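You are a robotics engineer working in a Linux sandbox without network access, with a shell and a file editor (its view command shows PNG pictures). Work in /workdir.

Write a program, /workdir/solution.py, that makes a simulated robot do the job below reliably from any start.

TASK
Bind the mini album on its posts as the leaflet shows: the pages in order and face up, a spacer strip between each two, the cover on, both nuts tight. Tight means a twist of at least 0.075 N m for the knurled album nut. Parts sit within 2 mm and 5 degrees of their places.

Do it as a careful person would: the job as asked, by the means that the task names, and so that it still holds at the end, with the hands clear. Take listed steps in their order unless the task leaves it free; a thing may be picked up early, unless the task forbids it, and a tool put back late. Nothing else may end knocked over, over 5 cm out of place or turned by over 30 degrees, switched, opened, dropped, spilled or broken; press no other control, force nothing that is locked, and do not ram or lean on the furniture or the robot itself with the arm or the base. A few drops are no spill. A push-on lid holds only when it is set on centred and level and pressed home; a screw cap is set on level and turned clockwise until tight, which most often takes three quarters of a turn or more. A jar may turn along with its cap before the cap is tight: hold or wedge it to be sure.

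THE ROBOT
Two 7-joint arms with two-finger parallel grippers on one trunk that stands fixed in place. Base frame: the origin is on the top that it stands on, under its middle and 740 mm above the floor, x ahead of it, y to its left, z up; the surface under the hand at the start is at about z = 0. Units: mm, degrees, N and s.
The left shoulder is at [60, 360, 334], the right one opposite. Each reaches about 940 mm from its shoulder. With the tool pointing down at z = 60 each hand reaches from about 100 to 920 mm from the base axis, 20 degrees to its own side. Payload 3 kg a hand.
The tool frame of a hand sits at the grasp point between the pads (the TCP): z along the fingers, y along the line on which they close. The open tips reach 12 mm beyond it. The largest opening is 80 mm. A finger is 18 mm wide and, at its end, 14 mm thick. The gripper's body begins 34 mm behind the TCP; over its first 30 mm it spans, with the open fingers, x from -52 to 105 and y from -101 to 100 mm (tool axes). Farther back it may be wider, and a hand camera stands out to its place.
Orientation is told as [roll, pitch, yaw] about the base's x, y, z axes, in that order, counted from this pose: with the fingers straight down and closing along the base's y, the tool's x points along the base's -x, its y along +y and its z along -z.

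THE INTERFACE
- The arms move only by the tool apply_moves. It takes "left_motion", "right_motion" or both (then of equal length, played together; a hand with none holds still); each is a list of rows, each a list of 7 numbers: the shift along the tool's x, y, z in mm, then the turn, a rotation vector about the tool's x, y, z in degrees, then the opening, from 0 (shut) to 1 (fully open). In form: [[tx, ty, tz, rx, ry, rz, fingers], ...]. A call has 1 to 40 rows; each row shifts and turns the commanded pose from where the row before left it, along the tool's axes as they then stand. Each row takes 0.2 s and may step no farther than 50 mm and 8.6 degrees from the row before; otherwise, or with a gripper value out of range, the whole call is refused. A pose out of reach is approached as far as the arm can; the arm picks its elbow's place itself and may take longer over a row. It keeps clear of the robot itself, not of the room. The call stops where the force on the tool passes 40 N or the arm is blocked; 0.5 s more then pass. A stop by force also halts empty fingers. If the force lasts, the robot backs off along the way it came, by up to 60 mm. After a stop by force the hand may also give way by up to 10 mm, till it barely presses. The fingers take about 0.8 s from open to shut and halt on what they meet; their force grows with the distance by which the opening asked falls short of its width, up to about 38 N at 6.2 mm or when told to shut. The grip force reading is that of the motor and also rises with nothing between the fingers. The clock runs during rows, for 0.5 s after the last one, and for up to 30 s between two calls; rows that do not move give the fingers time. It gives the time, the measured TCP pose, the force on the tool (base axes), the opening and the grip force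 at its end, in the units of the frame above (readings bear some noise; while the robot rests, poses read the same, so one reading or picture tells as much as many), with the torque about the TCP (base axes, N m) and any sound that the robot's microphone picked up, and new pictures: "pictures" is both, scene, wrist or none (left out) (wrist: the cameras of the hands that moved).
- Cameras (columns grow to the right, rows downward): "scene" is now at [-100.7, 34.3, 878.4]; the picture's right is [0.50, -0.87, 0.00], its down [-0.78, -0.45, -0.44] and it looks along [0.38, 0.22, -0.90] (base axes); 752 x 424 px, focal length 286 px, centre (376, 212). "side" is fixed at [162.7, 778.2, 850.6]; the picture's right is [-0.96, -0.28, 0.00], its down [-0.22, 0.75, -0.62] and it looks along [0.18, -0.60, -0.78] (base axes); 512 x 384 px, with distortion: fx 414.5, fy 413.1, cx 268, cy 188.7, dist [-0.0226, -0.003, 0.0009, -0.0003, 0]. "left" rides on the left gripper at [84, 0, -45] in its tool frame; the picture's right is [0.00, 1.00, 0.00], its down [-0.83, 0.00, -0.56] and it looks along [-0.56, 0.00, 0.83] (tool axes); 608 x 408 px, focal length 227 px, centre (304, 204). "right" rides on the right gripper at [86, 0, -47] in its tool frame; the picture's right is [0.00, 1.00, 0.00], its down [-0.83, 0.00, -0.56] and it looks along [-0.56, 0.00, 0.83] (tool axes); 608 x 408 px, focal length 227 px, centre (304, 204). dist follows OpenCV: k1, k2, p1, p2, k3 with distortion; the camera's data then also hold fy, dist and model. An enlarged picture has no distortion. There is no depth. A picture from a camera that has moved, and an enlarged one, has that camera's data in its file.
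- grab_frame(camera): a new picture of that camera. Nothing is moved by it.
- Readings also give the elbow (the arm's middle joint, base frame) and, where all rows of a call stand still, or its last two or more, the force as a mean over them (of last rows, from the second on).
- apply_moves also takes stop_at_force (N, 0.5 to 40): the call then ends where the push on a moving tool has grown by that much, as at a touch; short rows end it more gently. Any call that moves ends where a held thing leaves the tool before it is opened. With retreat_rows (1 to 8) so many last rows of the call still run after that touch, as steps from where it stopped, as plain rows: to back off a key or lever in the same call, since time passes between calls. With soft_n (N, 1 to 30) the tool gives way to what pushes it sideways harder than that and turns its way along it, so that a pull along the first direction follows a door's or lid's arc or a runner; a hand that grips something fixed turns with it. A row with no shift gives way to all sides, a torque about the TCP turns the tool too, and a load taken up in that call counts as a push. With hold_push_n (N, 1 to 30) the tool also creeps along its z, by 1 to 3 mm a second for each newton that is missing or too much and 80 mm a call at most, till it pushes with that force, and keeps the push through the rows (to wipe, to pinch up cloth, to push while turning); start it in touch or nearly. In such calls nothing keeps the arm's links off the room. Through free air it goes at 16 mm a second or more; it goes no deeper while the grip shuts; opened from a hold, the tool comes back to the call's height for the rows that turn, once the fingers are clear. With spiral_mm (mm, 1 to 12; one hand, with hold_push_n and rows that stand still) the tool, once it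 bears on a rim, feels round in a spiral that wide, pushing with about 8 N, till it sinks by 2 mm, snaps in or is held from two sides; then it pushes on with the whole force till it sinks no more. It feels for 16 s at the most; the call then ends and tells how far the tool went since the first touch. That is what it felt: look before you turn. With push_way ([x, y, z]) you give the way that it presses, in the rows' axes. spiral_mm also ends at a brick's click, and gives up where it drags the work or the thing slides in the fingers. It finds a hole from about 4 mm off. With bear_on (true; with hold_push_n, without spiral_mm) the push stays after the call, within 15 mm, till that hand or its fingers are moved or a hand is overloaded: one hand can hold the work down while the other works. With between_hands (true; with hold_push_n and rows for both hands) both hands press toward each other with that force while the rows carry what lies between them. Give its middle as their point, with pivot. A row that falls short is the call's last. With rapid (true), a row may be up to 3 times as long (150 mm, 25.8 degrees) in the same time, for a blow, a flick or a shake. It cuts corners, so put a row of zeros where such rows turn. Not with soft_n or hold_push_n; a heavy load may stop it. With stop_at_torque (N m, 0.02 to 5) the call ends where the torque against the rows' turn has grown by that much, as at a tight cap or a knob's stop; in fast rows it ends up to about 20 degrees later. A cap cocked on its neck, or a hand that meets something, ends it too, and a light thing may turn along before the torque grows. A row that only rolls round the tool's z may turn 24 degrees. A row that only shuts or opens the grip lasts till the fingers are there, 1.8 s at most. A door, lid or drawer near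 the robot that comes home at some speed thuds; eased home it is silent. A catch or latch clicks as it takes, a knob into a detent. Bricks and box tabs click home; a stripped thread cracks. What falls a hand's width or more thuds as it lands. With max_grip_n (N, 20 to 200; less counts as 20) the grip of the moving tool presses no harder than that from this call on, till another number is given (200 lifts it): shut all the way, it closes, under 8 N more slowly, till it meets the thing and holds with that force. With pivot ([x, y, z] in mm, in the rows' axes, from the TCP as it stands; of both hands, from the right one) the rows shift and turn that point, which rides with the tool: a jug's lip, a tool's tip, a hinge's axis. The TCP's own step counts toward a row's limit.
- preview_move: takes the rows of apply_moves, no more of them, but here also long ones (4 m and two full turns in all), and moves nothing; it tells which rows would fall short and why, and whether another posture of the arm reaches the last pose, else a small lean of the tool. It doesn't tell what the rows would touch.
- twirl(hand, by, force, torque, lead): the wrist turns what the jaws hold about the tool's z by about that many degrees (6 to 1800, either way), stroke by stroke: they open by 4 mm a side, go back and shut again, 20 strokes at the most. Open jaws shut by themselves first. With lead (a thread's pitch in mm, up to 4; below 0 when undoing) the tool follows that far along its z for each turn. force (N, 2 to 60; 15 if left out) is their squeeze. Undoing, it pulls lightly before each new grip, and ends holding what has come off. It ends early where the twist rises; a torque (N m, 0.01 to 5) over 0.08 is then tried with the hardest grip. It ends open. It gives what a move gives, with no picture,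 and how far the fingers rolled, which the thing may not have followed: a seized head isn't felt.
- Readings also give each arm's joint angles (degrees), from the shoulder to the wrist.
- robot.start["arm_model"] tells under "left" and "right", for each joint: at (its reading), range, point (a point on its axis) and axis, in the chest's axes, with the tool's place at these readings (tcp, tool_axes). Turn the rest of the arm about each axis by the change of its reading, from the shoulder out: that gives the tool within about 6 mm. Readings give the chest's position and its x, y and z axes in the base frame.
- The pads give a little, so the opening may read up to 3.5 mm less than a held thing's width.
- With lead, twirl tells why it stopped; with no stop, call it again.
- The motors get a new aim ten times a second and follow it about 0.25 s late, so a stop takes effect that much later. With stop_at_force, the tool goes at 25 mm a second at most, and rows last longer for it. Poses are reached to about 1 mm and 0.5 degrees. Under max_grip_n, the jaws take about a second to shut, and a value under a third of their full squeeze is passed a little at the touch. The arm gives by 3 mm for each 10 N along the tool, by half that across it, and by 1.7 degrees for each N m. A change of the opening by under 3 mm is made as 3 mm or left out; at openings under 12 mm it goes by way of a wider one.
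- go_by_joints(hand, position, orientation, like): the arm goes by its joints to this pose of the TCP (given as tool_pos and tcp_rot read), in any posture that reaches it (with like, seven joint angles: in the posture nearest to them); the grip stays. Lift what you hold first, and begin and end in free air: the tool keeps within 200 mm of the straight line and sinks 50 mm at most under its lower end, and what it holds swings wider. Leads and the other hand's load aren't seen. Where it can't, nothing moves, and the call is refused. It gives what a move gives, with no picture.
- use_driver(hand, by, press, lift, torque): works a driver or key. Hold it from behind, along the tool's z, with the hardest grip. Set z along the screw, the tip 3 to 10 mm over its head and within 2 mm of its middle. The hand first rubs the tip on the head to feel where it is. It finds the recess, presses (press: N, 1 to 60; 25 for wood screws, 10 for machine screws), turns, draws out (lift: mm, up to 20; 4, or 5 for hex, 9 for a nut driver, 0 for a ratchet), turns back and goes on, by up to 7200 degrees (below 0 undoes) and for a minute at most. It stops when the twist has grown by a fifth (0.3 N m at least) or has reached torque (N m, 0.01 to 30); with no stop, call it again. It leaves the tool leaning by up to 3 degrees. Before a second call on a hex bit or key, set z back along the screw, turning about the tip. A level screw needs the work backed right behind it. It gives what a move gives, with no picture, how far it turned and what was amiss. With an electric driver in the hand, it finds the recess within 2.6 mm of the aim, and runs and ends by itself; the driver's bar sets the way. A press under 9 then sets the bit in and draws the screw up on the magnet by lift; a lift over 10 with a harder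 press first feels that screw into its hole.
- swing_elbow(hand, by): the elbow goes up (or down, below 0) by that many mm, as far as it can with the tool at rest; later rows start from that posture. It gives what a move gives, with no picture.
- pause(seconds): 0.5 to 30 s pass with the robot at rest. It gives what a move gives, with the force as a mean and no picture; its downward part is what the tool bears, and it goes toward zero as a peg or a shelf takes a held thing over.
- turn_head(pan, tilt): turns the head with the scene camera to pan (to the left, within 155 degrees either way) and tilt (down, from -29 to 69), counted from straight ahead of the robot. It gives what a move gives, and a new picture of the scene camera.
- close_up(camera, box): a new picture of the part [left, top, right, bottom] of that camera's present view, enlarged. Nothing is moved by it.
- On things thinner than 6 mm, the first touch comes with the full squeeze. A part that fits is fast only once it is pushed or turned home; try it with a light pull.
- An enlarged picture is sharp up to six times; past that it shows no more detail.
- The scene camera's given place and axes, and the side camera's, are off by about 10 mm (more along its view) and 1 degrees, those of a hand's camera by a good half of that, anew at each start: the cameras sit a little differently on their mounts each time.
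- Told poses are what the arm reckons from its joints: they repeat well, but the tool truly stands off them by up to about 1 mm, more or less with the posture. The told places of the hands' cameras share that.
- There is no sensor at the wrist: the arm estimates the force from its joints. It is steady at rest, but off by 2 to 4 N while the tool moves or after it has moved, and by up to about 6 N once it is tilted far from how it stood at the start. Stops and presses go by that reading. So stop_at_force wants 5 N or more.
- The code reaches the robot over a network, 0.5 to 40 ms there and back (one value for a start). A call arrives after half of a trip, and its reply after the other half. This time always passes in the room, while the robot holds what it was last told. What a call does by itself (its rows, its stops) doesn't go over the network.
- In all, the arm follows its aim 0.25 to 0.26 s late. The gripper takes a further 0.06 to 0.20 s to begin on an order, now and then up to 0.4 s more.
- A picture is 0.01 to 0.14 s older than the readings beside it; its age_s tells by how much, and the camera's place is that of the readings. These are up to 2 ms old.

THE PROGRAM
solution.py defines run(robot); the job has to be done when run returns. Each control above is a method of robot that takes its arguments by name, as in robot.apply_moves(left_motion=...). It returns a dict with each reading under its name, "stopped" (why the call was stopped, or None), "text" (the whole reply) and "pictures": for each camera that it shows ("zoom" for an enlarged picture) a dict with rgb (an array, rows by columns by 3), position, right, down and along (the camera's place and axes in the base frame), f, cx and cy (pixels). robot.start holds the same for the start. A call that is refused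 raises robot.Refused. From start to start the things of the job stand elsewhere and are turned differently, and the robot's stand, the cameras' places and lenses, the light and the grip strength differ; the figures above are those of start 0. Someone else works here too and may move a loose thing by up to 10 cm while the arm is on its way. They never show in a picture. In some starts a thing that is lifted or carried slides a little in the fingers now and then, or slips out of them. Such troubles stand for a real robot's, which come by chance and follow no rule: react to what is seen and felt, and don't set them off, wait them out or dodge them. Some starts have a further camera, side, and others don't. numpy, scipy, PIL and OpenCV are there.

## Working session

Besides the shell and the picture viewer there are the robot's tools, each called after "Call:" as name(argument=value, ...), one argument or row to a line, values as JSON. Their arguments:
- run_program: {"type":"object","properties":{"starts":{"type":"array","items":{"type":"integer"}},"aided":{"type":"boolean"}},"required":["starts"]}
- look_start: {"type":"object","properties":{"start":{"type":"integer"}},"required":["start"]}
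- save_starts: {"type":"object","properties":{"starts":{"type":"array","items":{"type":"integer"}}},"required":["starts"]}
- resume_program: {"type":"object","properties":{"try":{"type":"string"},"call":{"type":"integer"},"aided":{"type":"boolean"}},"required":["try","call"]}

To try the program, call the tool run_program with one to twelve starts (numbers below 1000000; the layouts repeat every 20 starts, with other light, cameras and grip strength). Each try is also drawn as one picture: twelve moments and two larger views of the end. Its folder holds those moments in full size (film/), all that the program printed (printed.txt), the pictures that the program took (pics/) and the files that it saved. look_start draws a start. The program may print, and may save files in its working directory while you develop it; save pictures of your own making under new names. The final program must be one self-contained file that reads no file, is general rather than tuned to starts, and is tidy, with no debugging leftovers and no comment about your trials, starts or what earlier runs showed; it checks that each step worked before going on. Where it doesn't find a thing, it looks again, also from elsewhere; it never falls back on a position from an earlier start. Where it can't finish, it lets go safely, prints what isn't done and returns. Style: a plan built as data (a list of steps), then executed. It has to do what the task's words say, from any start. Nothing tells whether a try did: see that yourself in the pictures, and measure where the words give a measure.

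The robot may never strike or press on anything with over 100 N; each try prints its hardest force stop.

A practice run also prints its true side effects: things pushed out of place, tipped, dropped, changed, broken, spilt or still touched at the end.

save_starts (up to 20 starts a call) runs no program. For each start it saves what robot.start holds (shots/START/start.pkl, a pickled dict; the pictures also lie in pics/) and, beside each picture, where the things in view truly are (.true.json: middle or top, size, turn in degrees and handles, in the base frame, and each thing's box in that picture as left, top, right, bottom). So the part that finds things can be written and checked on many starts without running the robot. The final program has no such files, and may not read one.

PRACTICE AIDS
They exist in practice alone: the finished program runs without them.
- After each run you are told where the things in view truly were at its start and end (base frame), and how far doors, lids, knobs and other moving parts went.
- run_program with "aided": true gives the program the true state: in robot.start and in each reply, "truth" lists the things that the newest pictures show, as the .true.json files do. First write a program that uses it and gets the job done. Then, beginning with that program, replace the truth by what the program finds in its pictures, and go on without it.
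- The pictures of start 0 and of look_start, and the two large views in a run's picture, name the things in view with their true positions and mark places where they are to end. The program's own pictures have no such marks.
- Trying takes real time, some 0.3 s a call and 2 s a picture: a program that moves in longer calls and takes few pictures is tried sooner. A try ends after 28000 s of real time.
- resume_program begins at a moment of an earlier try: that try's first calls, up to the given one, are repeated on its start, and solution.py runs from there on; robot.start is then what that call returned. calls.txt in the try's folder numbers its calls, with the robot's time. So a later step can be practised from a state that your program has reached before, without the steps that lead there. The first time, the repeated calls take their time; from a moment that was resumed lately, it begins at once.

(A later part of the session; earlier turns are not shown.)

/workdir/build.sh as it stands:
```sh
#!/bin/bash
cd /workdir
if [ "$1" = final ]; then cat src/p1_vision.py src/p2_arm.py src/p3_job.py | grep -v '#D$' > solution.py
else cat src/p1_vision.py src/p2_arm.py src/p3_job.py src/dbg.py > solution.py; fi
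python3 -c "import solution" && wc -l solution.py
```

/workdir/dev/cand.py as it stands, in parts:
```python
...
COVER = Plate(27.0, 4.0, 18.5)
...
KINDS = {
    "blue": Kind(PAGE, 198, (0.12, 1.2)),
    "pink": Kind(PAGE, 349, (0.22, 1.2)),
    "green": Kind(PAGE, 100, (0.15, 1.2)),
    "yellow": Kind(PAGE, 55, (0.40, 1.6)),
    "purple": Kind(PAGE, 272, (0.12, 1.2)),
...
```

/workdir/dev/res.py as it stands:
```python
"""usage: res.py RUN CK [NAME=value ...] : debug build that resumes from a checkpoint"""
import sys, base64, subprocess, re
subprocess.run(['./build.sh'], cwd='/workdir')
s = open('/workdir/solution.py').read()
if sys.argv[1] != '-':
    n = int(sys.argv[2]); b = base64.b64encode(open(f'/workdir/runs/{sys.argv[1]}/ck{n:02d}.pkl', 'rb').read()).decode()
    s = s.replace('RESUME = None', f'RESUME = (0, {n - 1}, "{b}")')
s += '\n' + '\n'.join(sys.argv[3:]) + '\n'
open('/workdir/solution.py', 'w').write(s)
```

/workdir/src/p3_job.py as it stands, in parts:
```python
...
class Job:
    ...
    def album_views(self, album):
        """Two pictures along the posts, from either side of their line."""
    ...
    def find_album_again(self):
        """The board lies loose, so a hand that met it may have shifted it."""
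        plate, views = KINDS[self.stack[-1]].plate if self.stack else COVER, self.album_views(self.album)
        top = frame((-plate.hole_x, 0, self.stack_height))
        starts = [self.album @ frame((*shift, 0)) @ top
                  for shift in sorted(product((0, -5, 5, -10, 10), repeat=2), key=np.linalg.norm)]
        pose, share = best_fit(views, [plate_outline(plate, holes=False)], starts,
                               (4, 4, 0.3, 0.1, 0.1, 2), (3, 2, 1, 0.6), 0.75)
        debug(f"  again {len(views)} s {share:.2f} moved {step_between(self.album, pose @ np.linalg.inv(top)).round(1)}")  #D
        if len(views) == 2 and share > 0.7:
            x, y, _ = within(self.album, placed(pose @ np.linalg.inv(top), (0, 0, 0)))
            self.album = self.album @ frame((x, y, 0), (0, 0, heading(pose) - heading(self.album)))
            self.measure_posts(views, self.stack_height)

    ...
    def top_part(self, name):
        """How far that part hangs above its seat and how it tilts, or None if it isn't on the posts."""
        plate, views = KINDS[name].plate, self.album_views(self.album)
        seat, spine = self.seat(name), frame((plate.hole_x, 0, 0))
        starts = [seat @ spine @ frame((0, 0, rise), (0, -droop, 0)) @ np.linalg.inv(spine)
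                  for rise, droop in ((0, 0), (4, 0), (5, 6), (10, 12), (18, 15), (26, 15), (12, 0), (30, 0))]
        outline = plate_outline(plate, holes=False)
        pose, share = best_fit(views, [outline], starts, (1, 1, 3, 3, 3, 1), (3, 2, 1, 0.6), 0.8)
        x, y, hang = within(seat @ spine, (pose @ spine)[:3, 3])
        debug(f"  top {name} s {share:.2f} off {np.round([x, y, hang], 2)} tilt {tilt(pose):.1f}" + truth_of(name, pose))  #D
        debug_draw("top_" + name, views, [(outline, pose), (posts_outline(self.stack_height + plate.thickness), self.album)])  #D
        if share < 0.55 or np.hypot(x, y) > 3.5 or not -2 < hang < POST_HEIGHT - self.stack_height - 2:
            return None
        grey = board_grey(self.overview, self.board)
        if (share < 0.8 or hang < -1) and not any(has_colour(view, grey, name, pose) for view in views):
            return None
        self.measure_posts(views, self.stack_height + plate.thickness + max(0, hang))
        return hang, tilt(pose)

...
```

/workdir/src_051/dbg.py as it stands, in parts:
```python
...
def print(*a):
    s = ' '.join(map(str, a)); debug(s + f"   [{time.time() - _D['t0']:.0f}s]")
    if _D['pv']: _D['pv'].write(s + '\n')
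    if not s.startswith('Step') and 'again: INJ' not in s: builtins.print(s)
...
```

```bash
cd /workdir && cat src/p1_vision.py
```

```text
"""Bind the mini album: pages in the leaflet's order, spacers between, cover on, nuts tight.

The right hand threads every part; the left hand brings over what lies beyond the right
one's reach. Everything is located with the hand cameras, by fitting the parts' edges.
Poses are 4 x 4 matrices in the base frame; units are mm, degrees and N.
"""
from collections import namedtuple
from contextlib import suppress
from itertools import product

import cv2
import numpy as np
from scipy.ndimage import gaussian_filter1d
from scipy.optimize import least_squares
from scipy.spatial.transform import Rotation

# ----------------------------------------------------------------------------- the kit

# A flat part's frame lies in the middle of its top face, x toward its holes, y along it.
Plate = namedtuple("Plate", "half_width thickness hole_x")
PAGE = Plate(27.0, 3.0, 18.5)
COVER = Plate(27.0, 4.0, 18.5)
SPACER = Plate(8.5, 4.0, 0.0)
HALF_LENGTH, BACK_THICKNESS = 62.5, 5.0
HOLE_Y, HOLE_RADIUS = 40.0, 2.9
POST_HEIGHT, POST_RADIUS = 43.0, 2.5
TRINKET_HEIGHT, TRINKET_RADIUS, TRINKET_X = 4.0, 14.0, -24.0
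RISER_HEIGHT = 8.0
NUT_HEIGHT, NUT_RADIUS, NUT_FACE_RADIUS, NUT_BORE_RADIUS = 12.0, 9.5, 8.7, 2.85
COLLAR_HEIGHT, COLLAR_RADIUS = 3.6, 7.5
THREAD_PITCH = 0.8

# Hue and range of colour strength, both against the grey of the craft board.
Kind = namedtuple("Kind", "plate hue strength")
KINDS = {
    "blue": Kind(PAGE, 198, (0.12, 1.2)),
    "pink": Kind(PAGE, 349, (0.22, 1.2)),
    "green": Kind(PAGE, 100, (0.15, 1.2)),
    "yellow": Kind(PAGE, 55, (0.40, 1.6)),
    "purple": Kind(PAGE, 272, (0.12, 1.2)),
    "cover": Kind(COVER, 35, (0.0, 0.30)),
    "spacer": Kind(SPACER, 35, (0.30, 1.2)),
    "nut": Kind(None, 42, (0.45, 2.5)),
}
PAGE_COLOURS = [name for name, kind in KINDS.items() if kind.plate is PAGE]
TRINKET_PAGES = ["blue", "pink", "green", "yellow"]

# ---------------------------------------------------------------------------- geometry

POINTING_DOWN = np.diag([-1.0, 1.0, -1.0, 1.0])


def frame(xyz=(0, 0, 0), rpy=(0, 0, 0)):
    pose = np.eye(4)
    pose[:3, :3] = Rotation.from_euler("xyz", rpy, degrees=True).as_matrix()
    pose[:3, 3] = xyz
    return pose


def tool_frame(xyz, rpy):
    return frame(xyz, rpy) @ POINTING_DOWN


def nudged(pose, step):
    """The pose after a shift and a rotation vector in its own axes."""
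    change = frame(step[:3])
    change[:3, :3] = Rotation.from_rotvec(step[3:], degrees=True).as_matrix()
    return pose @ change


def step_between(start, end):
    change = np.linalg.inv(start) @ end
    return np.r_[change[:3, 3], Rotation.from_matrix(change[:3, :3]).as_rotvec(degrees=True)]


def near(first, second, mm, degrees=180):
    step = step_between(first, second)
    return np.linalg.norm(step[:3]) <= mm and np.linalg.norm(step[3:]) <= degrees


def raised(pose, by):
    return frame((0, 0, by)) @ pose


def placed(pose, points):
    return np.asarray(points, float) @ pose[:3, :3].T + pose[:3, 3]


def within(pose, points):
    return (np.asarray(points, float) - pose[:3, 3]) @ pose[:3, :3]


def wrapped(angle):
    return (angle + 180) % 360 - 180


def heading(pose):
    return np.degrees(np.arctan2(-pose[0, 1], pose[1, 1]))


def tilt(pose):
    return np.degrees(np.arccos(min(1.0, abs(pose[2, 2]))))


def levelled(pose):
    return frame(pose[:3, 3], (0, 0, heading(pose)))


def grid(xs, ys, z=0.0):
    return np.stack(np.broadcast_arrays(np.asarray(xs, float)[:, None], np.asarray(ys, float), z), -1)


def corners(xs, ys, zs):
    return np.array(list(product(xs, ys, zs)), float)


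# ---------------------------------------------------------------------------- outlines
# An outline maps the camera's place, in the part's frame, to a list of edges.
# An edge is an array of points, each with its tangent.

def line(start, end, count):
    start, end = np.array(start, float), np.array(end, float)
    along = (end - start) / np.linalg.norm(end - start)
    return np.c_[np.linspace(start, end, count), np.tile(along, (count, 1))]


def circle(centre, radius, count):
    angle = np.linspace(0, 2 * np.pi, count, endpoint=False)
    cos, sin, zero = np.cos(angle), np.sin(angle), np.zeros(count)
    return np.c_[np.add(centre, radius * np.c_[cos, sin, zero]), -sin, cos, zero]


def flanks(eye, centre, radius, low, high, count):
    """The two lines that bound an upright cylinder as seen from the eye."""
    toward = eye[:2] - centre
    distance = max(np.linalg.norm(toward), 1.01 * radius)
    bearing, spread = np.arctan2(toward[1], toward[0]), np.arccos(radius / distance)
    feet = [centre + radius * np.array([np.cos(a), np.sin(a)]) for a in (bearing - spread, bearing + spread)]
    return [line([*foot, low], [*foot, high], count) for foot in feet]


def plate_outline(plate, holes=True, at_foot=False):
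    """The rim of the top face; at_foot takes the sides that face the camera at their foot instead."""
    w, l = plate.half_width, HALF_LENGTH
    bores = [circle((plate.hole_x, s * HOLE_Y, 0), HOLE_RADIUS, 16) for s in (-1, 1)] if holes else []

    def outline(eye):
        sides = [(s, -plate.thickness * (at_foot and s * eye[0] > w)) for s in (-1, 1)]
        ends = [(s, -plate.thickness * (at_foot and s * eye[1] > l)) for s in (-1, 1)]
        return ([line((s * w, 4 - l, z), (s * w, l - 4, z), 40) for s, z in sides]
                + [line((3 - w, s * l, z), (w - 3, s * l, z), 16) for s, z in ends] + bores)
    return outline


def posts_outline(stack_height):
    """The posts above the stack. The album's frame lies between their feet, on the back."""
    def outline(eye):
        return [edge for s in (-1, 1) for edge in flanks(
            eye, np.array([0, s * HOLE_Y]), POST_RADIUS, stack_height + 1, POST_HEIGHT - 2, 16)]
    return outline


def nut_outline(eye):
    """A nut's frame lies in the middle of its top face; its collar is at the bottom."""
    body = circle((0, 0, NUT_FACE_RADIUS - NUT_RADIUS), NUT_RADIUS - 0.1, 48)
    collar = circle((0, 0, -NUT_HEIGHT), COLLAR_RADIUS, 48)
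    slope = (body[:, :2] @ eye[:2] / NUT_RADIUS - NUT_RADIUS) / max(eye[2], 1)
    body[slope > 0, 2] = COLLAR_HEIGHT - NUT_HEIGHT
    return [circle((0, 0, 0), NUT_BORE_RADIUS, 24), circle((0, 0, 0), NUT_FACE_RADIUS, 48),
            body[slope > -0.7], collar[slope * COLLAR_HEIGHT > NUT_RADIUS - COLLAR_RADIUS + 0.5]]


# ---------------------------------------------------------------------------- pictures

def in_finger(local, opening, margin):
    """Which points, in the tool's axes, lie within a finger as seen along the tool's x."""
    out, depth = np.abs(local[..., 1]) - opening / 2, local[..., 2]
    return (out > -margin) & (out < 17 + 0.6 * np.maximum(0, 6 - depth)) & (depth < 14)


class View:
    """A hand camera's picture, with the pose and the opening of the hand that took it."""

    def __init__(self, picture, arm):
        self.rgb = picture["rgb"].astype(np.float32)
        self.focal = picture["f"]
        self.centre = np.array([picture["cx"], picture["cy"]]) - 0.5
        self.told = frame(picture["position"])
        self.told[:3, :3] = Rotation.from_matrix(
            np.stack([picture["right"], picture["down"], picture["along"]], 1)).as_matrix()
        self.tool, self.width, self.mount = arm.pose, arm.width, arm.mount
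        self.finger_margin = 2.5

    @property
    def camera(self):
        return self.told @ self.mount

    def project(self, points, mount=None):
        local = within(self.camera if mount is None else self.told @ mount, points)
        return self.centre + self.focal * local[..., :2] / np.maximum(local[..., 2:], 1e-3)

    def colours(self, points):
        return self.sample(self.project(points))

    def sample(self, pixels):
        pixels = np.clip(pixels, -1e4, 1e4).astype(np.float32)
        flat = pixels.reshape(pixels.shape[0], -1, 2)
        colours = cv2.remap(self.rgb, flat, None, cv2.INTER_LINEAR, borderMode=cv2.BORDER_REPLICATE)
        return colours.reshape(*pixels.shape[:-1], 3)

    def shows(self, points):
        """Which points lie inside the picture and not behind a finger."""
        pixels = self.project(points)
        inside = np.all((pixels > 3) & (pixels < np.array(self.rgb.shape[1::-1]) - 4), -1)
        eye, local = within(self.tool, self.camera[:3, 3]), within(self.tool, points)
        for x in (10.0, 0.0, -10.0):
            share = (eye[0] - x) / np.maximum(eye[0] - local[..., :1], 1e-3)
            crossing = eye + share * (local - eye)
            hidden = in_finger(crossing, self.width, self.finger_margin) | (crossing[..., 2] < -25)
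            inside &= ~((share[..., 0] < 1) & hidden)
        return inside

    def find_edge(self, edge, reach, as_line=False):
        """Looks up to reach mm to both sides of an edge's points for where it truly lies.

        Gives the pixels found, the normals, the contrasts and the reach in pixels.
        """
        points = edge[:, :3]
        pixels = self.project(points)
        along = self.project(points + 0.05 * edge[:, 3:]) - pixels
        along /= np.linalg.norm(along, axis=1, keepdims=True) + 1e-9
        normal = along[:, ::-1] * (-1, 1)
        span = np.maximum(reach * self.focal / np.linalg.norm(points - self.camera[:3, 3], axis=1), 2.5)
        step = max(0.05, 0.4 / np.median(span))
        steps = np.arange(-int(1 / step) - 5, int(1 / step) + 6) * step
        across = pixels[:, None] + (span[:, None] * steps)[..., None] * normal[:, None]
        aside = (3 * step * span[:, None] * along)[:, None]
        profile = sum(self.sample(across + k * aside) for k in (-1, 0, 1)) / 3
        slope = 5 * np.linalg.norm(gaussian_filter1d(profile, 1.8, axis=1, order=1), axis=2)
        before, here, after, steps = slope[:, 4:-6], slope[:, 5:-5], slope[:, 6:-4], steps[5:-5]
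        favour = np.exp(-0.7 * steps ** 2)
        if as_line:
            favour = np.exp(-((steps - strongest_line(points, here, steps)[:, None]) / (3 * step)) ** 2)
        peaks = here * (here >= before) * (here > after)
        best = np.arange(len(points)), np.argmax(peaks * favour, 1)
        curve = np.minimum(before[best] - 2 * here[best] + after[best], -1e-6)
        offset = steps[best[1]] + step * np.clip(0.5 * (before[best] - after[best]) / curve, -0.5, 0.5)
        return pixels + (offset * span)[:, None] * normal, normal, peaks[best], span

    def misses(self, points, found, normal):
        """How far points fall from their edges, in pixels, and how that grows as they move."""
        local = within(self.camera, points)
        slant = local[:, :2] / local[:, 2:]
        growth = self.focal / local[:, 2:] * np.c_[normal, -(normal * slant).sum(1)]
        return ((self.project(points) - found) * normal).sum(1), growth @ self.camera[:3, :3].T


def strongest_line(points, contrast, steps):
    """For each point of a straight edge, the offset of the line that most points vote for."""
    share = np.linalg.norm(points - points[0], axis=1) / np.linalg.norm(points[-1] - points[0])
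    first, last = (index.reshape(-1, 1) for index in np.indices((len(steps), len(steps))))
    index = np.rint(first + share * (last - first)).astype(int)
    votes = np.sqrt(np.minimum(contrast, 120))[np.arange(len(points)), index].mean(1)
    votes *= 1 - 0.08 * (steps[first] ** 2 + steps[last] ** 2 + (steps[first] - steps[last]) ** 2)[:, 0]
    return steps[index[votes.argmax()]]


Fit = namedtuple("Fit", "pose support")
EDGE_CONTRAST = 12.0


def visible_edges(view, outline, pose):
    """For each edge of an outline at a pose, its visible points in the base frame."""
    edges = outline(within(pose, view.camera[:3, 3]))
    whole = np.vstack(edges)
    whole = np.c_[placed(pose, whole[:, :3]), whole[:, 3:] @ pose[:3, :3].T]
    cuts = np.cumsum([len(edge) for edge in edges])[:-1]
    return [edge[seen] for edge, seen in zip(np.split(whole, cuts), np.split(view.shows(whole[:, :3]), cuts))]


def support(views, outline, pose):
    """The share of an outline's edges that the pictures bear out."""
    hits = {}
    for view in views:
        edges = visible_edges(view, outline, pose)
        for number, edge in enumerate(edges):
            if len(edge) >= 5:
                found, normal, contrast, span = view.find_edge(edge, 1.5)
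                miss = np.abs(view.misses(edge[:, :3], found, normal)[0])
                hits.setdefault(number, []).extend((miss < np.maximum(0.8, 0.22 * span)) & (contrast > EDGE_CONTRAST))
    return sum(np.mean(hit) for hit in hits.values()) / max(len(hits), 0.8 * len(edges))


def fit(views, outline, pose, slack, reaches):
    """Moves a pose, by about slack at most, till its outline lies on the pictures' edges."""
    stiffness, moved = 1 / np.square(np.array(slack, float)), np.zeros(6)
    for reach in reaches:
        targets = []
        for view in views:
            matches = []
            for edge in visible_edges(view, outline, pose):
                if len(edge) >= 5:
                    straight = np.allclose(edge[0, 3:], edge[1, 3:])
                    if straight or np.ptp(edge[:, :3], axis=0).max() > 2.5 * reach:
                        matches.append((edge[:, :3], *view.find_edge(edge, reach, straight and reach > 1.4)))
            if matches:
                points, found, normal, contrast, span = (np.concatenate(column) for column in zip(*matches))
                trust = ramp(contrast, 0.6 * EDGE_CONTRAST, 2 * EDGE_CONTRAST)
                targets.append((view, within(pose, points), found, normal, span, trust))
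        for tolerance in (0.6, 0.3, 0.2, 0.12):
            matrix, pull = np.diag(stiffness), stiffness * moved
            for view, local, found, normal, span, trust in targets:
                miss, growth = view.misses(placed(pose, local), found, normal)
                growth = growth @ pose[:3, :3]
                jacobian = np.c_[growth, np.radians(np.cross(local, growth))]
                weight = 0.25 * trust / ((tolerance * span) ** 2 + miss ** 2)
                matrix, pull = matrix + (jacobian.T * weight) @ jacobian, pull + jacobian.T @ (weight * miss)
            step = -np.linalg.solve(matrix, pull)
            pose, moved = nudged(pose, step), moved + step
    return Fit(pose, support(views, outline, pose))


def best_fit(views, outlines, poses, slack, reaches, enough=0.85):
    best = None
    for pose in poses:
        results = [fit(views, outline, pose, slack, reaches) for outline in outlines]
        best = max(([best] if best else []) + results, key=lambda result: result.support)
        if best.support >= enough:
            break
    return best


def outlines_of(name):
    plate = KINDS[name].plate
    return [plate_outline(plate), plate_outline(plate, at_foot=True)] if plate else [nut_outline]


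# --------------------------------------------------------------------- finding the parts

CELL = 2.0
MAP_X, MAP_Y = np.arange(60, 640, CELL), np.arange(-420, 780, CELL)


def tones(rgb, grey):
    """Brightness, hue and colour strength against a neutral grey."""
    red, green, blue = np.moveaxis(np.log((rgb + 4) / (grey + 4)), -1, 0)
    a, b = red - (green + blue) / 2, 0.866 * (green - blue)
    return rgb.max(-1) / grey.max(), np.degrees(np.arctan2(b, a)), np.hypot(a, b)


def ramp(value, low, high):
    return np.clip((value - low) / (high - low), 0, 1)


def stands_out(brightness, hue, strength):
    """How unlike the craft board a colour is."""
    return np.maximum(ramp(brightness, 1.35, 1.8), ramp(strength * np.minimum(brightness, 1.2), 0.16, 0.28))


def likeness(name, brightness, hue, strength):
    kind = KINDS[name]
    low, high = kind.strength
    off = np.abs(wrapped(hue - kind.hue))
    if name == "cover":
        return ramp(brightness, 1.3, 1.7) * ramp(strength, high + 0.1, high) * ramp(off * strength, 12, 7)
    like = ramp(strength * brightness, 0.14, 0.24) * ramp(strength, low - 0.06, low + 0.04) * ramp(off, 36, 18)
    glare = ramp(brightness, 2.2, 2.6) * ramp(strength, 0.4, 0.3)
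    return np.maximum(like, glare) if name == "nut" else like


def close_likeness(name, brightness, hue, strength):
    """A stricter likeness, which also tells a part from another that it lies on."""
    kind = KINDS[name]
    return (ramp(strength * brightness, 0.14, 0.24) * ramp(strength, kind.strength[0], kind.strength[0] + 0.12)
            * ramp(np.abs(wrapped(hue - kind.hue)), 15, 9))


def cell_mask(shape_test, radius):
    steps = np.arange(-(radius // CELL), radius // CELL + 1) * CELL
    mask = shape_test(*np.meshgrid(steps, steps, indexing="ij")).astype(np.float32)
    return mask / mask.sum()


def plate_template(plate, yaw):
    cos, sin = np.cos(np.radians(yaw)), np.sin(np.radians(yaw))

    def beyond(x, y):
        return np.maximum(np.abs(cos * x + sin * y) - plate.half_width, np.abs(cos * y - sin * x) - HALF_LENGTH)
    return (cell_mask(lambda x, y: beyond(x, y) < -1, 82)
            - cell_mask(lambda x, y: np.abs(beyond(x, y) - 6) < 4, 82))


def nut_template():
    return (cell_mask(lambda x, y: np.hypot(x, y) < NUT_RADIUS, 20)
            - 2 * cell_mask(lambda x, y: np.abs(np.hypot(x, y) - 17) < 2.5, 20))


class TopView:
    """A picture redrawn as seen from straight above, on the plane at a given height.

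    With the pose at which a part is expected, only its surroundings are drawn.
    """

    def __init__(self, view, height, board=None, expected=None, radius=150):
        self.view, self.height = view, height
        self.xs, self.ys, self.hints = MAP_X, MAP_Y, []
        if expected is not None:
            self.xs, self.ys = (c + np.arange(-radius, radius, CELL) for c in expected[:2, 3])
            self.hints = [raised(expected, height - expected[2, 3])]
        points = grid(self.xs, self.ys, height)
        self.seen = view.shows(points)
        self.rgb = sum(view.colours(points + (dx, dy, 0)) for dx in (-0.5, 0.5) for dy in (-0.5, 0.5)) / 4
        self.grey = board_grey(view, board)
        self.tones = tones(self.rgb, self.grey)

    def candidates(self, name, count):
        """The places that look most like that kind of part, best first."""
        plate = KINDS[name].plate
        cues = [(stands_out(*self.tones) + likeness(name, *self.tones)) / 2]
        if name in ("spacer", "nut"):
            cues.append(close_likeness(name, *self.tones))
        cues = np.dstack([np.where(self.seen, cue, 0.3) for cue in cues]).astype(np.float32)
        yaws = np.arange(-90, 90, 5) if plate else [0]
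        templates = [plate_template(plate, yaw) if plate else nut_template() for yaw in yaws]
        scores = np.array([np.atleast_3d(cv2.filter2D(cues, -1, template)).max(2) for template in templates])
        score, poses = scores.max(0) * self.seen, []
        while len(poses) < count and score.max() > 0.2:
            i, j = np.unravel_index(score.argmax(), score.shape)
            poses.append(frame((self.xs[i], self.ys[j], self.height), (0, 0, yaws[scores[:, i, j].argmax()])))
            local = np.abs(within(poses[-1], grid(self.xs, self.ys, self.height)))
            score[np.all(local[..., :2] < ((plate.half_width + 6, 45) if plate else 14), -1)] = 0
        return poses

    def sightings(self, name, count):
        fits = (examine(self.view, self.grey, name, pose) for pose in self.hints + self.candidates(name, count))
        return [result for result in fits if result]


def board_grey(view, board):
    """The colour of the craft board: the largest dark thing in the work area."""
    points = board.points if board else grid(MAP_X[::4], MAP_Y[::4])
    colours = view.colours(points)[view.shows(points)]
    if len(colours) < 20:
        colours = view.rgb[::8, ::8].reshape(-1, 3)
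    colours = colours[np.argsort(colours.sum(1))]
    low, high = (0.2, 0.5) if board else (0.1, 0.25)
    return np.median(colours[int(low * len(colours)):int(high * len(colours))], 0) + 1e-3


def spot_contrast(view, pose, centres, inner, outer):
    """How much round spots on a part, such as its holes, differ from their surroundings."""
    contrasts = []
    for centre in centres:
        spot, around = (placed(pose, circle(centre, r, 16)[:, :3]) for r in (inner, outer))
        if view.shows(spot).all():
            spot, around = (np.median(view.colours(points), 0) for points in (spot, around))
            contrasts.append(np.linalg.norm(spot - around) / (np.linalg.norm(around) + 1))
    return np.mean(contrasts) if contrasts else 0.0


def hole_contrast(view, plate, pose):
    return spot_contrast(view, pose, [(plate.hole_x, s * HOLE_Y, 0) for s in (-1, 1)], 1.2, 5.0)


def has_colour(view, grey, name, pose):
    """Whether the face of a plate at this pose, beside any trinket, has that part's colour."""
    plate = KINDS[name].plate
    points = placed(pose, grid(np.linspace(-0.8, 0.8, 12) * plate.half_width, np.r_[-58:-22:2, 24:60:2]))
    colours = view.colours(points)[view.shows(points)]
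    if len(colours) < 100 or stands_out(*tones(colours, grey)).mean() < 0.7:
        return False
    if np.mean(colours.max(1) < 250) > 0.15:
        colours = colours[colours.max(1) < 250]
    shades = tones(colours, grey)
    votes = {rival: likeness(rival, *shades).mean() for rival in PAGE_COLOURS + ["cover", name]}
    if plate is SPACER:
        return votes[name] > 0.55 and np.median(shades[1]) < (KINDS[name].hue + KINDS["yellow"].hue) / 2 + 2
    return votes[name] == max(votes.values()) and votes[name] > (0.3 if name == "cover" else 0.55)


LOOSE = (12, 12, 10, 8, 8, 10)


def examine(view, grey, name, pose):
    """Fits that kind of part at a likely place. Gives the fit if it is truly there."""
    plate = KINDS[name].plate
    if plate is None:
        starts = [along_ray(view, pose, rise) for rise in (3, 9, -3)]
        result = best_fit([view], [nut_outline], starts, (5, 5, 5, 1, 1, 1), (3, 2, 1, 0.6), 0.7)
        real = result.support > 0.5 and spot_contrast(view, result.pose, [(0, 0, 0)], 1.0, 6.0) > 0.2
        return result if real else None
    face = placed(pose, grid(np.linspace(-0.6, 0.6, 5) * plate.half_width, np.arange(-50, 51, 5)))
    if likeness(name, *tones(view.colours(face), grey)).mean() < 0.15:
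        return None
    starts = [along_ray(view, pose, rise) @ frame((0, slide, 0)) for slide in (0, 7, -7) for rise in (0, 10, -8)]
    leans = [(18, 0), (-18, 0), (0, 25), (0, -25)] + [(0, 45), (0, -45)] * (plate is SPACER)
    starts += [pose @ frame(rpy=(roll, pitch, 0)) for roll, pitch in leans]
    rough = best_fit([view], [plate_outline(plate, holes=False)], starts, LOOSE, (7, 4, 2), 0.8)
    pose = max((rough.pose, rough.pose @ frame(rpy=(0, 0, 180))), key=lambda p: hole_contrast(view, plate, p))
    result = best_fit([view], outlines_of(name), [pose], LOOSE, (2, 1.5, 1, 0.6))
    real = result.support > 0.6 and has_colour(view, grey, name, result.pose)
    if plate is SPACER:
        real = real and hole_contrast(view, plate, result.pose) > 0.2
    return result if real else None


def along_ray(view, pose, rise):
    """The pose moved up by that much, along the camera's line of sight."""
    ray = pose[:3, 3] - view.camera[:3, 3]
    return frame(ray * rise / ray[2]) @ pose


def same_thing(view, first, second):
    """Whether two poses can stem from one thing. A single picture leaves its distance in doubt."""
    return near(first, second, 20) or near(along_ray(view, first, second[2, 3] - first[2, 3]), second, 9)


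class Board:
    """The craft board's extent, from a picture that shows most of it."""

    def __init__(self, view, height=0.0):
        top = TopView(view, height)
        dark = ((top.tones[0] < 1.5) & (top.tones[2] < 0.17) & top.seen).astype(np.uint8)
        dark = cv2.morphologyEx(dark, cv2.MORPH_OPEN, np.ones((4, 4)))
        count, labels, stats, _ = cv2.connectedComponentsWithStats(dark)
        self.found = count > 1 and stats[1:, cv2.CC_STAT_AREA].max() * CELL ** 2 > 60000
        if self.found:
            mat = labels == 1 + stats[1:, cv2.CC_STAT_AREA].argmax()
            rows, columns = np.flatnonzero(mat.sum(1) > 80), np.flatnonzero(mat.sum(0) > 15)
            self.low = np.array([top.xs[rows[0]], top.ys[columns[0]]])
            self.high = np.array([top.xs[rows[-1]], top.ys[columns[-1]]])
            self.middle = (self.low + self.high) / 2
            self.height = height

    @property
    def points(self):
        return grid(*(np.arange(low + 8, high - 8, 6) for low, high in zip(self.low, self.high)), self.height)
```

```bash
cd /workdir && cat src/p2_arm.py src/dbg.py
```

```text
def leaflet_order(view, board):
    """The pages' colours in the order of the leaflet's steps, or None if it can't be read.

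    Each step draws its new page in full colour, and the pages that are already on paler.
    """
    slope, across = np.arange(340, 20, -1.5), board.middle[1] + np.arange(450, -450, -1.5)
    points = grid(slope, across)
    points[..., 2] = points[..., 0] * np.cos(np.radians(30))
    points[..., 0] = board.high[0] + 20 + points[..., 0] * np.sin(np.radians(30))
    rgb, seen = cv2.GaussianBlur(view.colours(points), (0, 0), 1), view.shows(points)
    brightness, _, strength = tones(rgb, board_grey(view, board))
    paper = seen & (brightness > 1.4) & (strength < 0.25)
    if paper.mean() < 0.05:
        return None
    brightness, hue, strength = tones(rgb, np.median(rgb[paper], 0))
    paper = (seen & (brightness > 0.7) & (strength < 0.12)).astype(np.float32)
    above = np.roll(cv2.blur(paper, (50, 8)), 17, 0)
    beside = np.minimum(*(np.roll(cv2.blur(paper, (8, 24)), shift, 1) for shift in (-27, 27)))
    printed = ramp(above, 0.2, 0.4) * ramp(beside, 0.1, 0.25)
    places = {}
    for name in PAGE_COLOURS:
        ink = seen * np.minimum(strength, 1.2) * ramp(np.abs(wrapped(hue - KINDS[name].hue)), 24, 12)
        score = cv2.blur(ink.astype(np.float32), (30, 9)) * printed
        row, column = np.unravel_index(score.argmax(), score.shape)
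        best = score[row, column]
        score[max(0, row - 25):row + 25, max(0, column - 35):column + 35] = 0
        debug(f"  leaflet {name} {row} {column} {best:.2f} {score.max():.2f}")  #D
        if best < 0.12 or score.max() > 0.85 * best:
            return None
        places[name] = row, column
    top = min(row for row, _ in places.values())
    cells = {name: (round((row - top) / 58), column) for name, (row, column) in places.items()}
    if np.ptp([column for _, column in cells.values()]) > 280 or max(row for row, _ in cells.values()) > 2:
        return None
    return sorted(cells, key=cells.get)


def solve_mount(views, poses):
    """How a hand camera truly sits, from its fits of one page in several views.

    Gives the correction of the camera's told place, the worst remaining miss and
    how uncertain the views leave the camera's place, both in mm.
    """
    marks = corners((-PAGE.half_width, PAGE.half_width), (-HALF_LENGTH + 10, HALF_LENGTH - 10), (0,))
    poses = [turned_toward(pose, poses[0]) for pose in poses]
    seen = [view.project(placed(pose, marks)) for view, pose in zip(views, poses)]
    scales = [np.linalg.norm(pose[:3, 3] - view.camera[:3, 3]) / view.focal for view, pose in zip(views, poses)]

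    def misses(x):
        mount, points = nudged(np.eye(4), x[:6]), placed(nudged(poses[0], x[6:]), marks)
        return np.array([(view.project(points, mount) - pixels) * scale
                         for view, pixels, scale in zip(views, seen, scales)])

    def residuals(x):
        return np.r_[misses(x).ravel() / 0.2, x[:6] / (5, 5, 5, 0.8, 0.8, 0.8)]
    solution = least_squares(residuals, np.zeros(12))
    x, doubt = solution.x, np.sqrt(np.diag(np.linalg.inv(solution.jac.T @ solution.jac))[:3].max())
    debug(f"  mount {x[:6].round(2)} page {show(nudged(poses[0], x[6:]))} miss {np.abs(misses(x)).max((1, 2)).round(2)} doubt {doubt:.2f}")  #D
    return nudged(np.eye(4), x[:6]), np.abs(misses(x)).max(), doubt


def turned_toward(pose, other):
    """The pose or its half turn, whichever points the way the other does."""
    return pose if pose[:3, 1] @ other[:3, 1] >= 0 else pose @ frame(rpy=(0, 0, 180))


# -------------------------------------------------------------------------------- arms

class Mishap(Exception):
    """An attempt went wrong and may be made again."""


class Slip(Mishap):
    """A part has left the fingers."""


class Unfinished(Exception):
    """A step can't be completed."""


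TIP = 12.0
FULL_OPENING = 80.0
SHOULDER, WRIST = np.array([60.0, 360.0, 334.0]), np.array([0.0, 0.0, -207.0])
CAMERA = np.array([86.0, 0.0, -47.0])
HAND = np.vstack([corners((-35, 35), (-101, 101), (-34, -64)), corners((-52, 105), (-50, 50), (-34, -64))])


class Arm:
    def __init__(self, robot, side):
        self.robot, self.side = robot, side
        self.outward = 1 if side == "left" else -1
        self.mount = np.eye(4)
        self.opening = FULL_OPENING
        self.parked = False
        self.load = None
        self.note(robot.start)
        self.first_view = View(robot.start["pictures"][side], self)

    def note(self, reply):
        self.pose = tool_frame(reply[self.side + "_tool_pos"], reply[self.side + "_tcp_rot"])
        self.width = reply[self.side + "_gripper_width"]
        self.reply, self.at_rest = reply, False
        return reply["stopped"]

    @property
    def twisted(self):
        """Whether the upper arm has rolled far from the posture with the elbow straight up."""
        return abs(self.reply[self.side + "_joint angles"][2]) > 55

    def rows(self, way, pace, turn=8.0):
        rows, start = [], self.pose
        for end in way:
            shift, spin = end[:3, 3] - start[:3, 3], step_between(start, end)[3:]
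            count = int(max(1, np.ceil(np.linalg.norm(shift) / pace), np.ceil(np.linalg.norm(spin) / turn)))
            for i in range(count):
                axes = nudged(start, np.r_[0, 0, 0, spin * i / count])[:3, :3]
                rows.append([float(v) for v in (*(shift @ axes / count), *(spin / count), self.opening / FULL_OPENING)])
            start = end
        return rows

    def might_reach(self, pose):
        """A rough test that spares previews: the wrist is neither too near the shoulder nor too far."""
        reach = placed(pose, WRIST) - SHOULDER * (1, self.outward, 1)
        return np.linalg.norm(reach) > 240 and np.linalg.norm(reach[:2]) < 840

    def preview(self, way):
        """Whether the arm can go this way, and if not, whether it can stand at its end at all."""
        try:
            text = self.robot.preview_move(**{self.side + "_motion": self.rows(way, 2000, 180)})["text"]
        except self.robot.Refused:
            return False, True
        debug_preview(self, way, text)  #D
        return "every row is in reach" in text, "no clear posture" not in text

    def follow(self, way, pace=40, **options):
        """Moves along the poses. Gives the reason if it did not get to the last."""
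        rows = self.rows(way, pace)
        self.parked = False
        for first in range(0, len(rows), 40):
            stopped = self.note(self.robot.apply_moves(**{self.side + "_motion": rows[first:first + 40]}, **options))
            if stopped:
                debug(f"    stopped {self.side} {show(self.pose)} w {self.width}: {stopped[:110]}")  #D
                return stopped
        if not near(self.pose, way[-1], 8, 8) and "hold_push_n" not in options: debug(f"    short {self.side} {show(self.pose)} of {show(way[-1])} {self.reply['text'].split('head pan')[-1]!r}")  #D
        return None if near(self.pose, way[-1], 8, 8) else "the arm fell short"

    def go_by_joints(self, goal):
        """Goes to an upright pose, into the posture with the elbow straight up. Tells whether it could."""
        x, y = goal[:2, 3] - SHOULDER[:2] * (1, self.outward)
        bearing, yaw = float(np.degrees(np.arctan2(y, x))), float(heading(goal))
        like = [-self.outward * bearing, 0, 0, 130, 0, 50, self.outward * (yaw - bearing)]
        try:
            self.note(self.robot.go_by_joints(hand=self.side, position=goal[:3, 3].tolist(),
                                              orientation=[0, 0, yaw], like=like))
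        except self.robot.Refused:
            debug(f"    go_by_joints {self.side} refused {sys.exc_info()[1]} from {show(self.pose)} {self.reply[self.side + '_joint angles']}")  #D
            return False
        debug(f"    by joints {self.side} {show(self.pose)} {self.reply[self.side + '_joint angles']} {self.reply['stopped']}")  #D
        self.parked = False
        return near(self.pose, goal, 20)

    def raise_elbow(self):
        with suppress(self.robot.Refused):
            self.note(self.robot.swing_elbow(hand=self.side, by=200))

    def rise(self, by, pace=15, **options):
        return self.follow([raised(self.pose, by)], pace, **options)

    def descend(self, goal, force=7):
        """Goes down to a pose, or till it touches. Gives the height left."""
        self.follow([goal], 3, stop_at_force=force)
        return self.pose[2, 3] - goal[2, 3]

    def lower(self, by, force=7):
        return self.descend(raised(self.pose, -by), force)

    def wiggle(self, radius):
        """Circles about its place while pressing down lightly, to get a hole past a ledge."""
        turns = np.linspace(0, 4 * np.pi, 17)
        steps = [radius * np.array([np.cos(a), np.sin(a), 0, 0, 0, 0.5 * np.sin(1.5 * a)]) for a in turns]
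        self.follow([nudged(self.pose, step) for step in steps] + [self.pose], hold_push_n=5)

    def settle(self, goal, mm=0.35, degrees=0.35):
        """Creeps to a pose against the joints' friction."""
        for _ in range(6):
            step = step_between(self.pose, goal)
            if near(self.pose, goal, mm, degrees):
                break
            self.follow([nudged(self.pose, step * (0.7 if near(self.pose, goal, 1.5, 1.5) else 1))], 15)

    def jaws(self, opening):
        self.opening = opening
        self.follow([self.pose])

    def look(self, points=None, margin=6, most=5):
        """A new picture, enlarged to the points and a margin in mm around them, if given.

        Pictures lag behind the readings, so the arm comes to rest first.
        """
        if not self.at_rest:
            self.note(self.robot.pause(seconds=0.5))
            self.at_rest = True
        if points is None:
            reply = self.robot.grab_frame(camera=self.side)
        else:
            first = self.first_view
            points = (points[:, None] + corners(*[(-margin, margin)] * 3)).reshape(-1, 3)
            pixels = first.project(placed(first.tool, within(self.pose, points)), self.mount)
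            size = np.array(first.rgb.shape[1::-1], float)
            low, high = np.clip(pixels.min(0), 0, size), np.clip(pixels.max(0), 0, size)
            box = size * max(((high - low) / size).max(), 1 / most)
            low = np.clip((low + high - box) / 2, 0, size - box)
            reply = self.robot.close_up(camera=self.side, box=[float(v) for v in (*low, *(low + box))])
        debug_picture(self, reply)  #D
        return View(next(iter(reply["pictures"].values())), self)


def sweep(stations, turn):
    """Poses along straight legs between stations, turning evenly about the vertical."""
    start, end = stations[0], stations[-1]
    lean = step_between(start, frame(rpy=(0, 0, -turn)) @ end)[3:]
    places = np.array([station[:3, 3] for station in stations])
    marks = np.r_[0, np.cumsum(np.linalg.norm(np.diff(places, axis=0), axis=1) + 1)]
    marks /= marks[-1]
    way = []
    for share in np.union1d(marks[1:], np.linspace(0, 1, int(abs(turn) // 60) + 2)[1:]):
        pose = frame(rpy=(0, 0, turn * share)) @ nudged(start, np.r_[0, 0, 0, lean * share])
        pose[:3, 3] = [np.interp(share, marks, axis) for axis in places.T]
        way.append(pose)
    return way


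def at_least(pose, height):
    return raised(pose, max(0, height - pose[2, 3]))


import sys, pickle, time, builtins
np.set_printoptions(precision=2, suppress=True, linewidth=200)
_D = dict(log=None, truth=[], n=0, views=0, t0=time.time(), pv=None)
def debug_start(robot):
    _D['log'] = open('log.txt', 'w', buffering=1); _D['pv'] = open('pv.txt', 'w', buffering=1)
    _D['truth'] = robot.start.get('truth') or []
    if robot.start['time'] > 5:
        pics = dict(robot.start.get('pictures') or {})
        for side in ('left', 'right'):
            if side not in pics: pics[side] = robot.grab_frame(camera=side)['pictures'][side]
        robot.start['pictures'] = pics
    if robot.start['time'] > 5 and not RESUME:
        experiment(robot); return True
def debug(s):
    if _D['log']: _D['log'].write(s + '\n')
    elif _D.get('echo'): builtins.print(s)
def print(*a):
    s = ' '.join(map(str, a)); debug(s + f"   [{time.time() - _D['t0']:.0f}s]")
    if _D['pv']: _D['pv'].write(s + '\n')
    if not s.startswith('Step') and 'again: INJ' not in s: builtins.print(s)
def show(T): return f"[{T[0,3]:.1f} {T[1,3]:.1f} {T[2,3]:.1f}] h{heading(T):.1f} t{tilt(T):.1f}"
def debug_preview(arm, way, text):
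    if _D['pv']: _D['pv'].write(f"{arm.side} {len(way)} {show(way[-1])} {text}\n")
def debug_picture(arm, reply):
    if reply.get('truth') is not None: _D['truth'] = reply['truth']
    p = dict(next(iter(reply['pictures'].values())))
    p['rgb'] = cv2.imencode('.webp', np.ascontiguousarray(p['rgb']), [cv2.IMWRITE_WEBP_QUALITY, 100])[1]
    p.update(pose=arm.pose, width=arm.width, mount=arm.mount, side=arm.side, truth=reply.get('truth'), n=_D['views'])
    with open('views.pkl', 'ab') as f: pickle.dump(p, f)
    debug(f"    view {_D['views']} {arm.side} {show(arm.pose)} f{p['f']:.0f}"); _D['views'] += 1
def truth_of(name, pose):
    c = [t for t in _D['truth'] if name in t['name'] and 'centre' in t]
    if not c: return ''
    t = min(c, key=lambda t: np.linalg.norm(np.array(t['centre']) - pose[:3, 3]))
    return f"  TRUE {t['centre']} y{t['yaw']} t{t['tilt']} z{t.get('foot_top_z')}"
def debug_draw(tag, views, items):
    ims = []
    for view in views:
        im = np.clip(view.rgb, 0, 255).astype(np.uint8)[..., ::-1].copy()
        for outline, pose in items:
            l = np.vstack(visible_edges(view, outline, pose))[:, :3]
            for u in view.project(l): cv2.circle(im, tuple(np.round(u * 16).astype(int)), 10, (0, 255, 0), -1, cv2.LINE_AA, 4)
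        ims.append(cv2.resize(im[::-1, ::-1].copy(), (608, 408)))
    if ims: cv2.imwrite(f"d{_D['n']:03d}_{tag}.jpg", np.hstack(ims), [cv2.IMWRITE_JPEG_QUALITY, 88]); debug(f"    drawn d{_D['n']:03d}")
    _D['n'] += 1

RESUME = None
def debug_checkpoint(job, number):
    keys = ('board', 'album', 'order', 'stack', 'nuts_on', 'known', 'rests')
    if RESUME:
        if number < RESUME[1]: return True
        if number == RESUME[1]:
            d = pickle.loads(__import__('base64').b64decode(RESUME[2]))
            b = Board.__new__(Board); b.__dict__.update(d['board']); d['board'] = b
            for k in keys: setattr(job, k, d[k])
            for a in (job.left, job.right): a.mount, a.parked = d[a.side]
            job.travel(job.right, tool_frame((380, 120, 300), (0, 25, 0))); job.overview = job.right.look()
    if job.board is not None:
        d = {k: getattr(job, k) for k in keys}; d['board'] = dict(job.board.__dict__)
        for a in (job.left, job.right): d[a.side] = a.mount, a.parked
        d['time'] = max(job.left.reply['time'], job.right.reply['time'])
        pickle.dump(d, open(f'ck{number + 1:02d}.pkl', 'wb'))
    return False

QUICK = False
def experiment(robot):
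    arm = Arm(robot, 'right'); arm.opening = arm.width
    def state(tag):
        r = robot.grab_frame(camera='right')
        debug(f"{tag} " + str([(t['centre'], t['yaw']) for t in r['truth'] if 'nut' in t['name']]))
    state('start'); home = arm.pose
    for torque in (0.15, 0.2, 0.3, 0.4, 0.55, 0.8):
        r = robot.twirl(hand='right', by=90, force=15, torque=torque, lead=0.8); arm.note(r)
        debug(f"twirl {torque} {r['text'].split('head pan')[-1]!r} {show(arm.pose)} T {r['right_ft_torque']}")
        state('  after'); arm.opening = arm.width; arm.settle(home)

INJECT, DROPS, RANDOM_DROPS = False, False, False
_carry, _set_nut_on, _fetch = Job.carry, Job.set_nut_on, Job.fetch
def _rng(job):
    if 'rng' not in _D:
        _D['rng'] = np.random.default_rng(int(job.robot.start['pictures']['left']['rgb'][:50].sum())); _D['done'] = set()
    return _D['rng']
def carry(self, arm, way, pace=25):
    rng = _rng(self); key = (len(self.stack), len(self.nuts_on)); name = arm.load.name; load = arm.load
    length = sum(np.linalg.norm(b[:3, 3] - a[:3, 3]) for a, b in zip([arm.pose] + way, way))
    if DROPS and key not in _D['done'] and length > 60 and np.abs(within(self.album, way[-1][:3, 3])[:2]).max() < 50:
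        _D['done'].add(key)
        if name == 'nut' or rng.random() < (0.25 if len(self.stack) > 2 else 0):
            back = rng.uniform(28, 55) if name == 'nut' else rng.uniform(5, 70) if name == 'spacer' else rng.uniform(22, 45)
            rows = arm.rows(way, pace); left = back
            while np.linalg.norm(rows[-1][:3]) < left and len(rows) > 1: left -= np.linalg.norm(rows.pop()[:3])
            k = max(0, 1 - left / max(1e-6, np.linalg.norm(rows[-1][:3])))
            rows[-1] = [v * k for v in rows[-1][:6]] + [(size_of(name)[0] + 12) / 80]
            for i in range(0, len(rows), 40): arm.note(self.robot.apply_moves(**{arm.side + '_motion': rows[i:i + 40]}))
            arm.opening = size_of(name)[0] + 12
            print(f'  INJECT drop {name} back {back:.0f} stack {self.stack_height}')
            self.lost(arm)
    if RANDOM_DROPS and length > 60 and _D.get(key, 0) < 2 and rng.random() < (0.65, 0.25)[_D.get(key, 0)]:
        _D[key] = _D.get(key, 0) + 1
        rows = arm.rows(way, pace); lens = np.cumsum([np.linalg.norm(r[:3]) for r in rows])
        climb = next((l for l, z in zip(lens, np.cumsum([-r[2] for r in rows])) if arm.pose[2, 3] + z > self.floor + 55), 0)
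        at = rng.uniform(min(climb, lens[-1] / 2), lens[-1] - 12); n = int(np.searchsorted(lens, at)); rows = rows[:n + 1]
        k = 1 - (lens[n] - at) / max(1e-6, np.linalg.norm(rows[-1][:3]))
        rows[-1] = [v * k for v in rows[-1][:6]] + [(size_of(name)[0] + 12) / 80]
        for i in range(0, len(rows), 40): arm.note(self.robot.apply_moves(**{arm.side + '_motion': rows[i:i + 40]}))
        arm.opening = size_of(name)[0] + 12
        debug(f'  INJECT drop {name} at {at:.0f} of {lens[-1]:.0f}'); _D['drops'] = _D.get('drops', 0) + 1
        arm.load = None; last = arm.pose @ load.pose; arm.jaws(FULL_OPENING); self.look_for_fallen(arm, name, last)
        raise Slip(f'INJ {name}')
    return _carry(self, arm, way, pace)
def set_nut_on(self, side):
    rng = _rng(self)
    if INJECT and side == 1 and 'moved' not in _D:
        _D['moved'] = True; old = self.where('nut')
        self.fetch('nut', lambda load: [self.hand_on_nut(side, POST_HEIGHT, yaw) for yaw in (90, 135)])
        spots = [(22, -30), (22, 0), (28, -68), (40, 0), (32, -40), (46, -45), (25, -12), (34, 20)]
        x, y = spots[rng.integers(len(spots))]; arm = self.right
        place = frame((*placed(self.album, (x, y, 0))[:2], self.floor + (55 if x == -25 else 32)))
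        for yaw in ((0, 180) if abs(y) < 62 else (90, 45, 0)):
            goal = place @ tool_frame((0, 0, NUT_GRIP + 4), (0, 0, yaw))
            way = self.route(arm, raised(goal, 50), load=arm.load)
            if way and not arm.follow([at_least(p, 96) for p in way], 25):
                arm.descend(goal); break
        print(f'  INJECT move nut {x} {y}', show(arm.pose))
        self.let_go(arm); self.known['nut'] = [old]
    return _set_nut_on(self, side)
Job.carry, Job.set_nut_on = carry, set_nut_on
```

```bash
cd /workdir && python3 - <<'E'
import re
p='src/p3_job.py'; s=open(p).read()
s=s.replace('''        plate, views = KINDS[self.stack[-1]].plate if self.stack else COVER, self.album_views(self.album)
        top = frame''','''        plate, views = KINDS[self.stack[-1]].plate if self.stack else COVER, self.album_views(self.album)
        if len(views) < 2:
            return
        top = frame''')
s=s.replace("if len(views) == 2 and share > 0.7:","if share > 0.7:")
s=s.replace('''        plate, views = KINDS[name].plate, self.album_views(self.album)
        seat, spine''','''        plate, views = KINDS[name].plate, self.album_views(self.album)
        if not views:
            return None
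        seat, spine''')
open(p,'w').write(s)
E
python3 -c "
import numpy as np; print(np.roll([], -1, 0))"
./build.sh final && cp solution.py dev/cand.py && cat dev/nutgrid.py | head -60
```

```text
[]
1778 solution.py
import sys, pickle, importlib, numpy as np
sys.path[:0] = ['/workdir/dev']
S = importlib.import_module(sys.argv[1])
class Done(Exception): pass
class R:
    Refused = KeyError
    start = pickle.load(open('/workdir/shots/0/start.pkl', 'rb'))
job = S.Job(R())
b = S.Board.__new__(S.Board); b.low, b.high, b.height = np.array([230., -220]), np.array([470., 560]), 6.3; b.middle = (b.low + b.high) / 2
job.board, job.album = b, S.frame((298.5, 170, 11.3))
job.stack = ['blue', 'spacer'] * 4 + ['purple', 'cover']
job.rests = {'nut': [S.frame((380, 130, 6.3)), S.frame((340, -20, 6.3))]}
job.make_room = lambda arm: None
for a in (job.left, job.right):
    a.preview = lambda way: (True, True); a.pose = S.tool_frame((410, -110 * a.outward, 280), (0, 0, -45 * a.outward))
def travel(arm, goal): raise Done
job.travel = travel
def verdict(pose, side):
    if job.choose('nut', pose, lambda load: [job.hand_on_nut(side, S.POST_HEIGHT, yaw) for yaw in (90, 135)], {}, None): return '.'
    if not job.over_album('nut', pose, margin=55): return 'F'
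    try: job.pull_free('nut', pose)
    except Done: return 'p'
    return 'X'
for on, side in (([-1], 1),):
    job.nuts_on = on
    print('nuts on', on, ' y from -130 to 130')
    for x in list(range(-60, 19, 12)) + list(range(19, 75, 4)) + [80, 100, 130, 150, 156, 160, 164]:
        row = ''
        for y in range(-130, 131, 5):
            inside = -55 < x < 18 and abs(y) < 72
            row += '#' if inside else verdict(S.frame((298.5 + x, 170 + y, 18.3)), side)
        print(f'{x:4d} {row}')
```

```bash
cd /workdir && python3 dev/res.py - 0 QUICK=True RANDOM_DROPS=True && (timeout 500 python3 dev/nutgrid.py cand 2>&1 | tail -40)
```

```text
1949 solution.py
nuts on [-1]  y from -130 to 130
 -60 .............ppppXXXppppppXpp........................
 -48 ...........p#############################............
 -36 ........pppp#############################............
 -24 ......pppppp#############################............
 -12 ......pppppp#############################............
   0 ......pppppp#############################............
  12 ......pppppp#############################............
  19 ......pppppppppppppppppppppppppppppppp...............
  23 ......pppppppppppppppppppppppppppppppp...............
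  27 .......ppppppppppppppppppppppppppppppp...............
  31 .......ppppppppppppppppppppppppppppppp...............
  35 ........ppppppppppppppppppppppppppppp................
  39 .........ppppppppppppppppppppppppppp.................
  43 ..........ppppppppppppppppppppppppp..................
  47 ...........ppppppppppppppppppp.......................
  51 ...........pppppppppppppppp..p.......................
  55 ............ppppppppppppp............................
  59 .............ppppppppppp.............................
  63 .....................................................
  67 .....................................................
  71 .....................................................
  80 .....................................................
 100 .....................................................
 130 .....................................................
 150 .....................................................
 156 .....................................................
 160 .....................................................
 164 FFFFFFFFFFFFFFFFFFFFFFFFFFFFFFFFFFFFFFFFFFFFFFFFFFFFF
```

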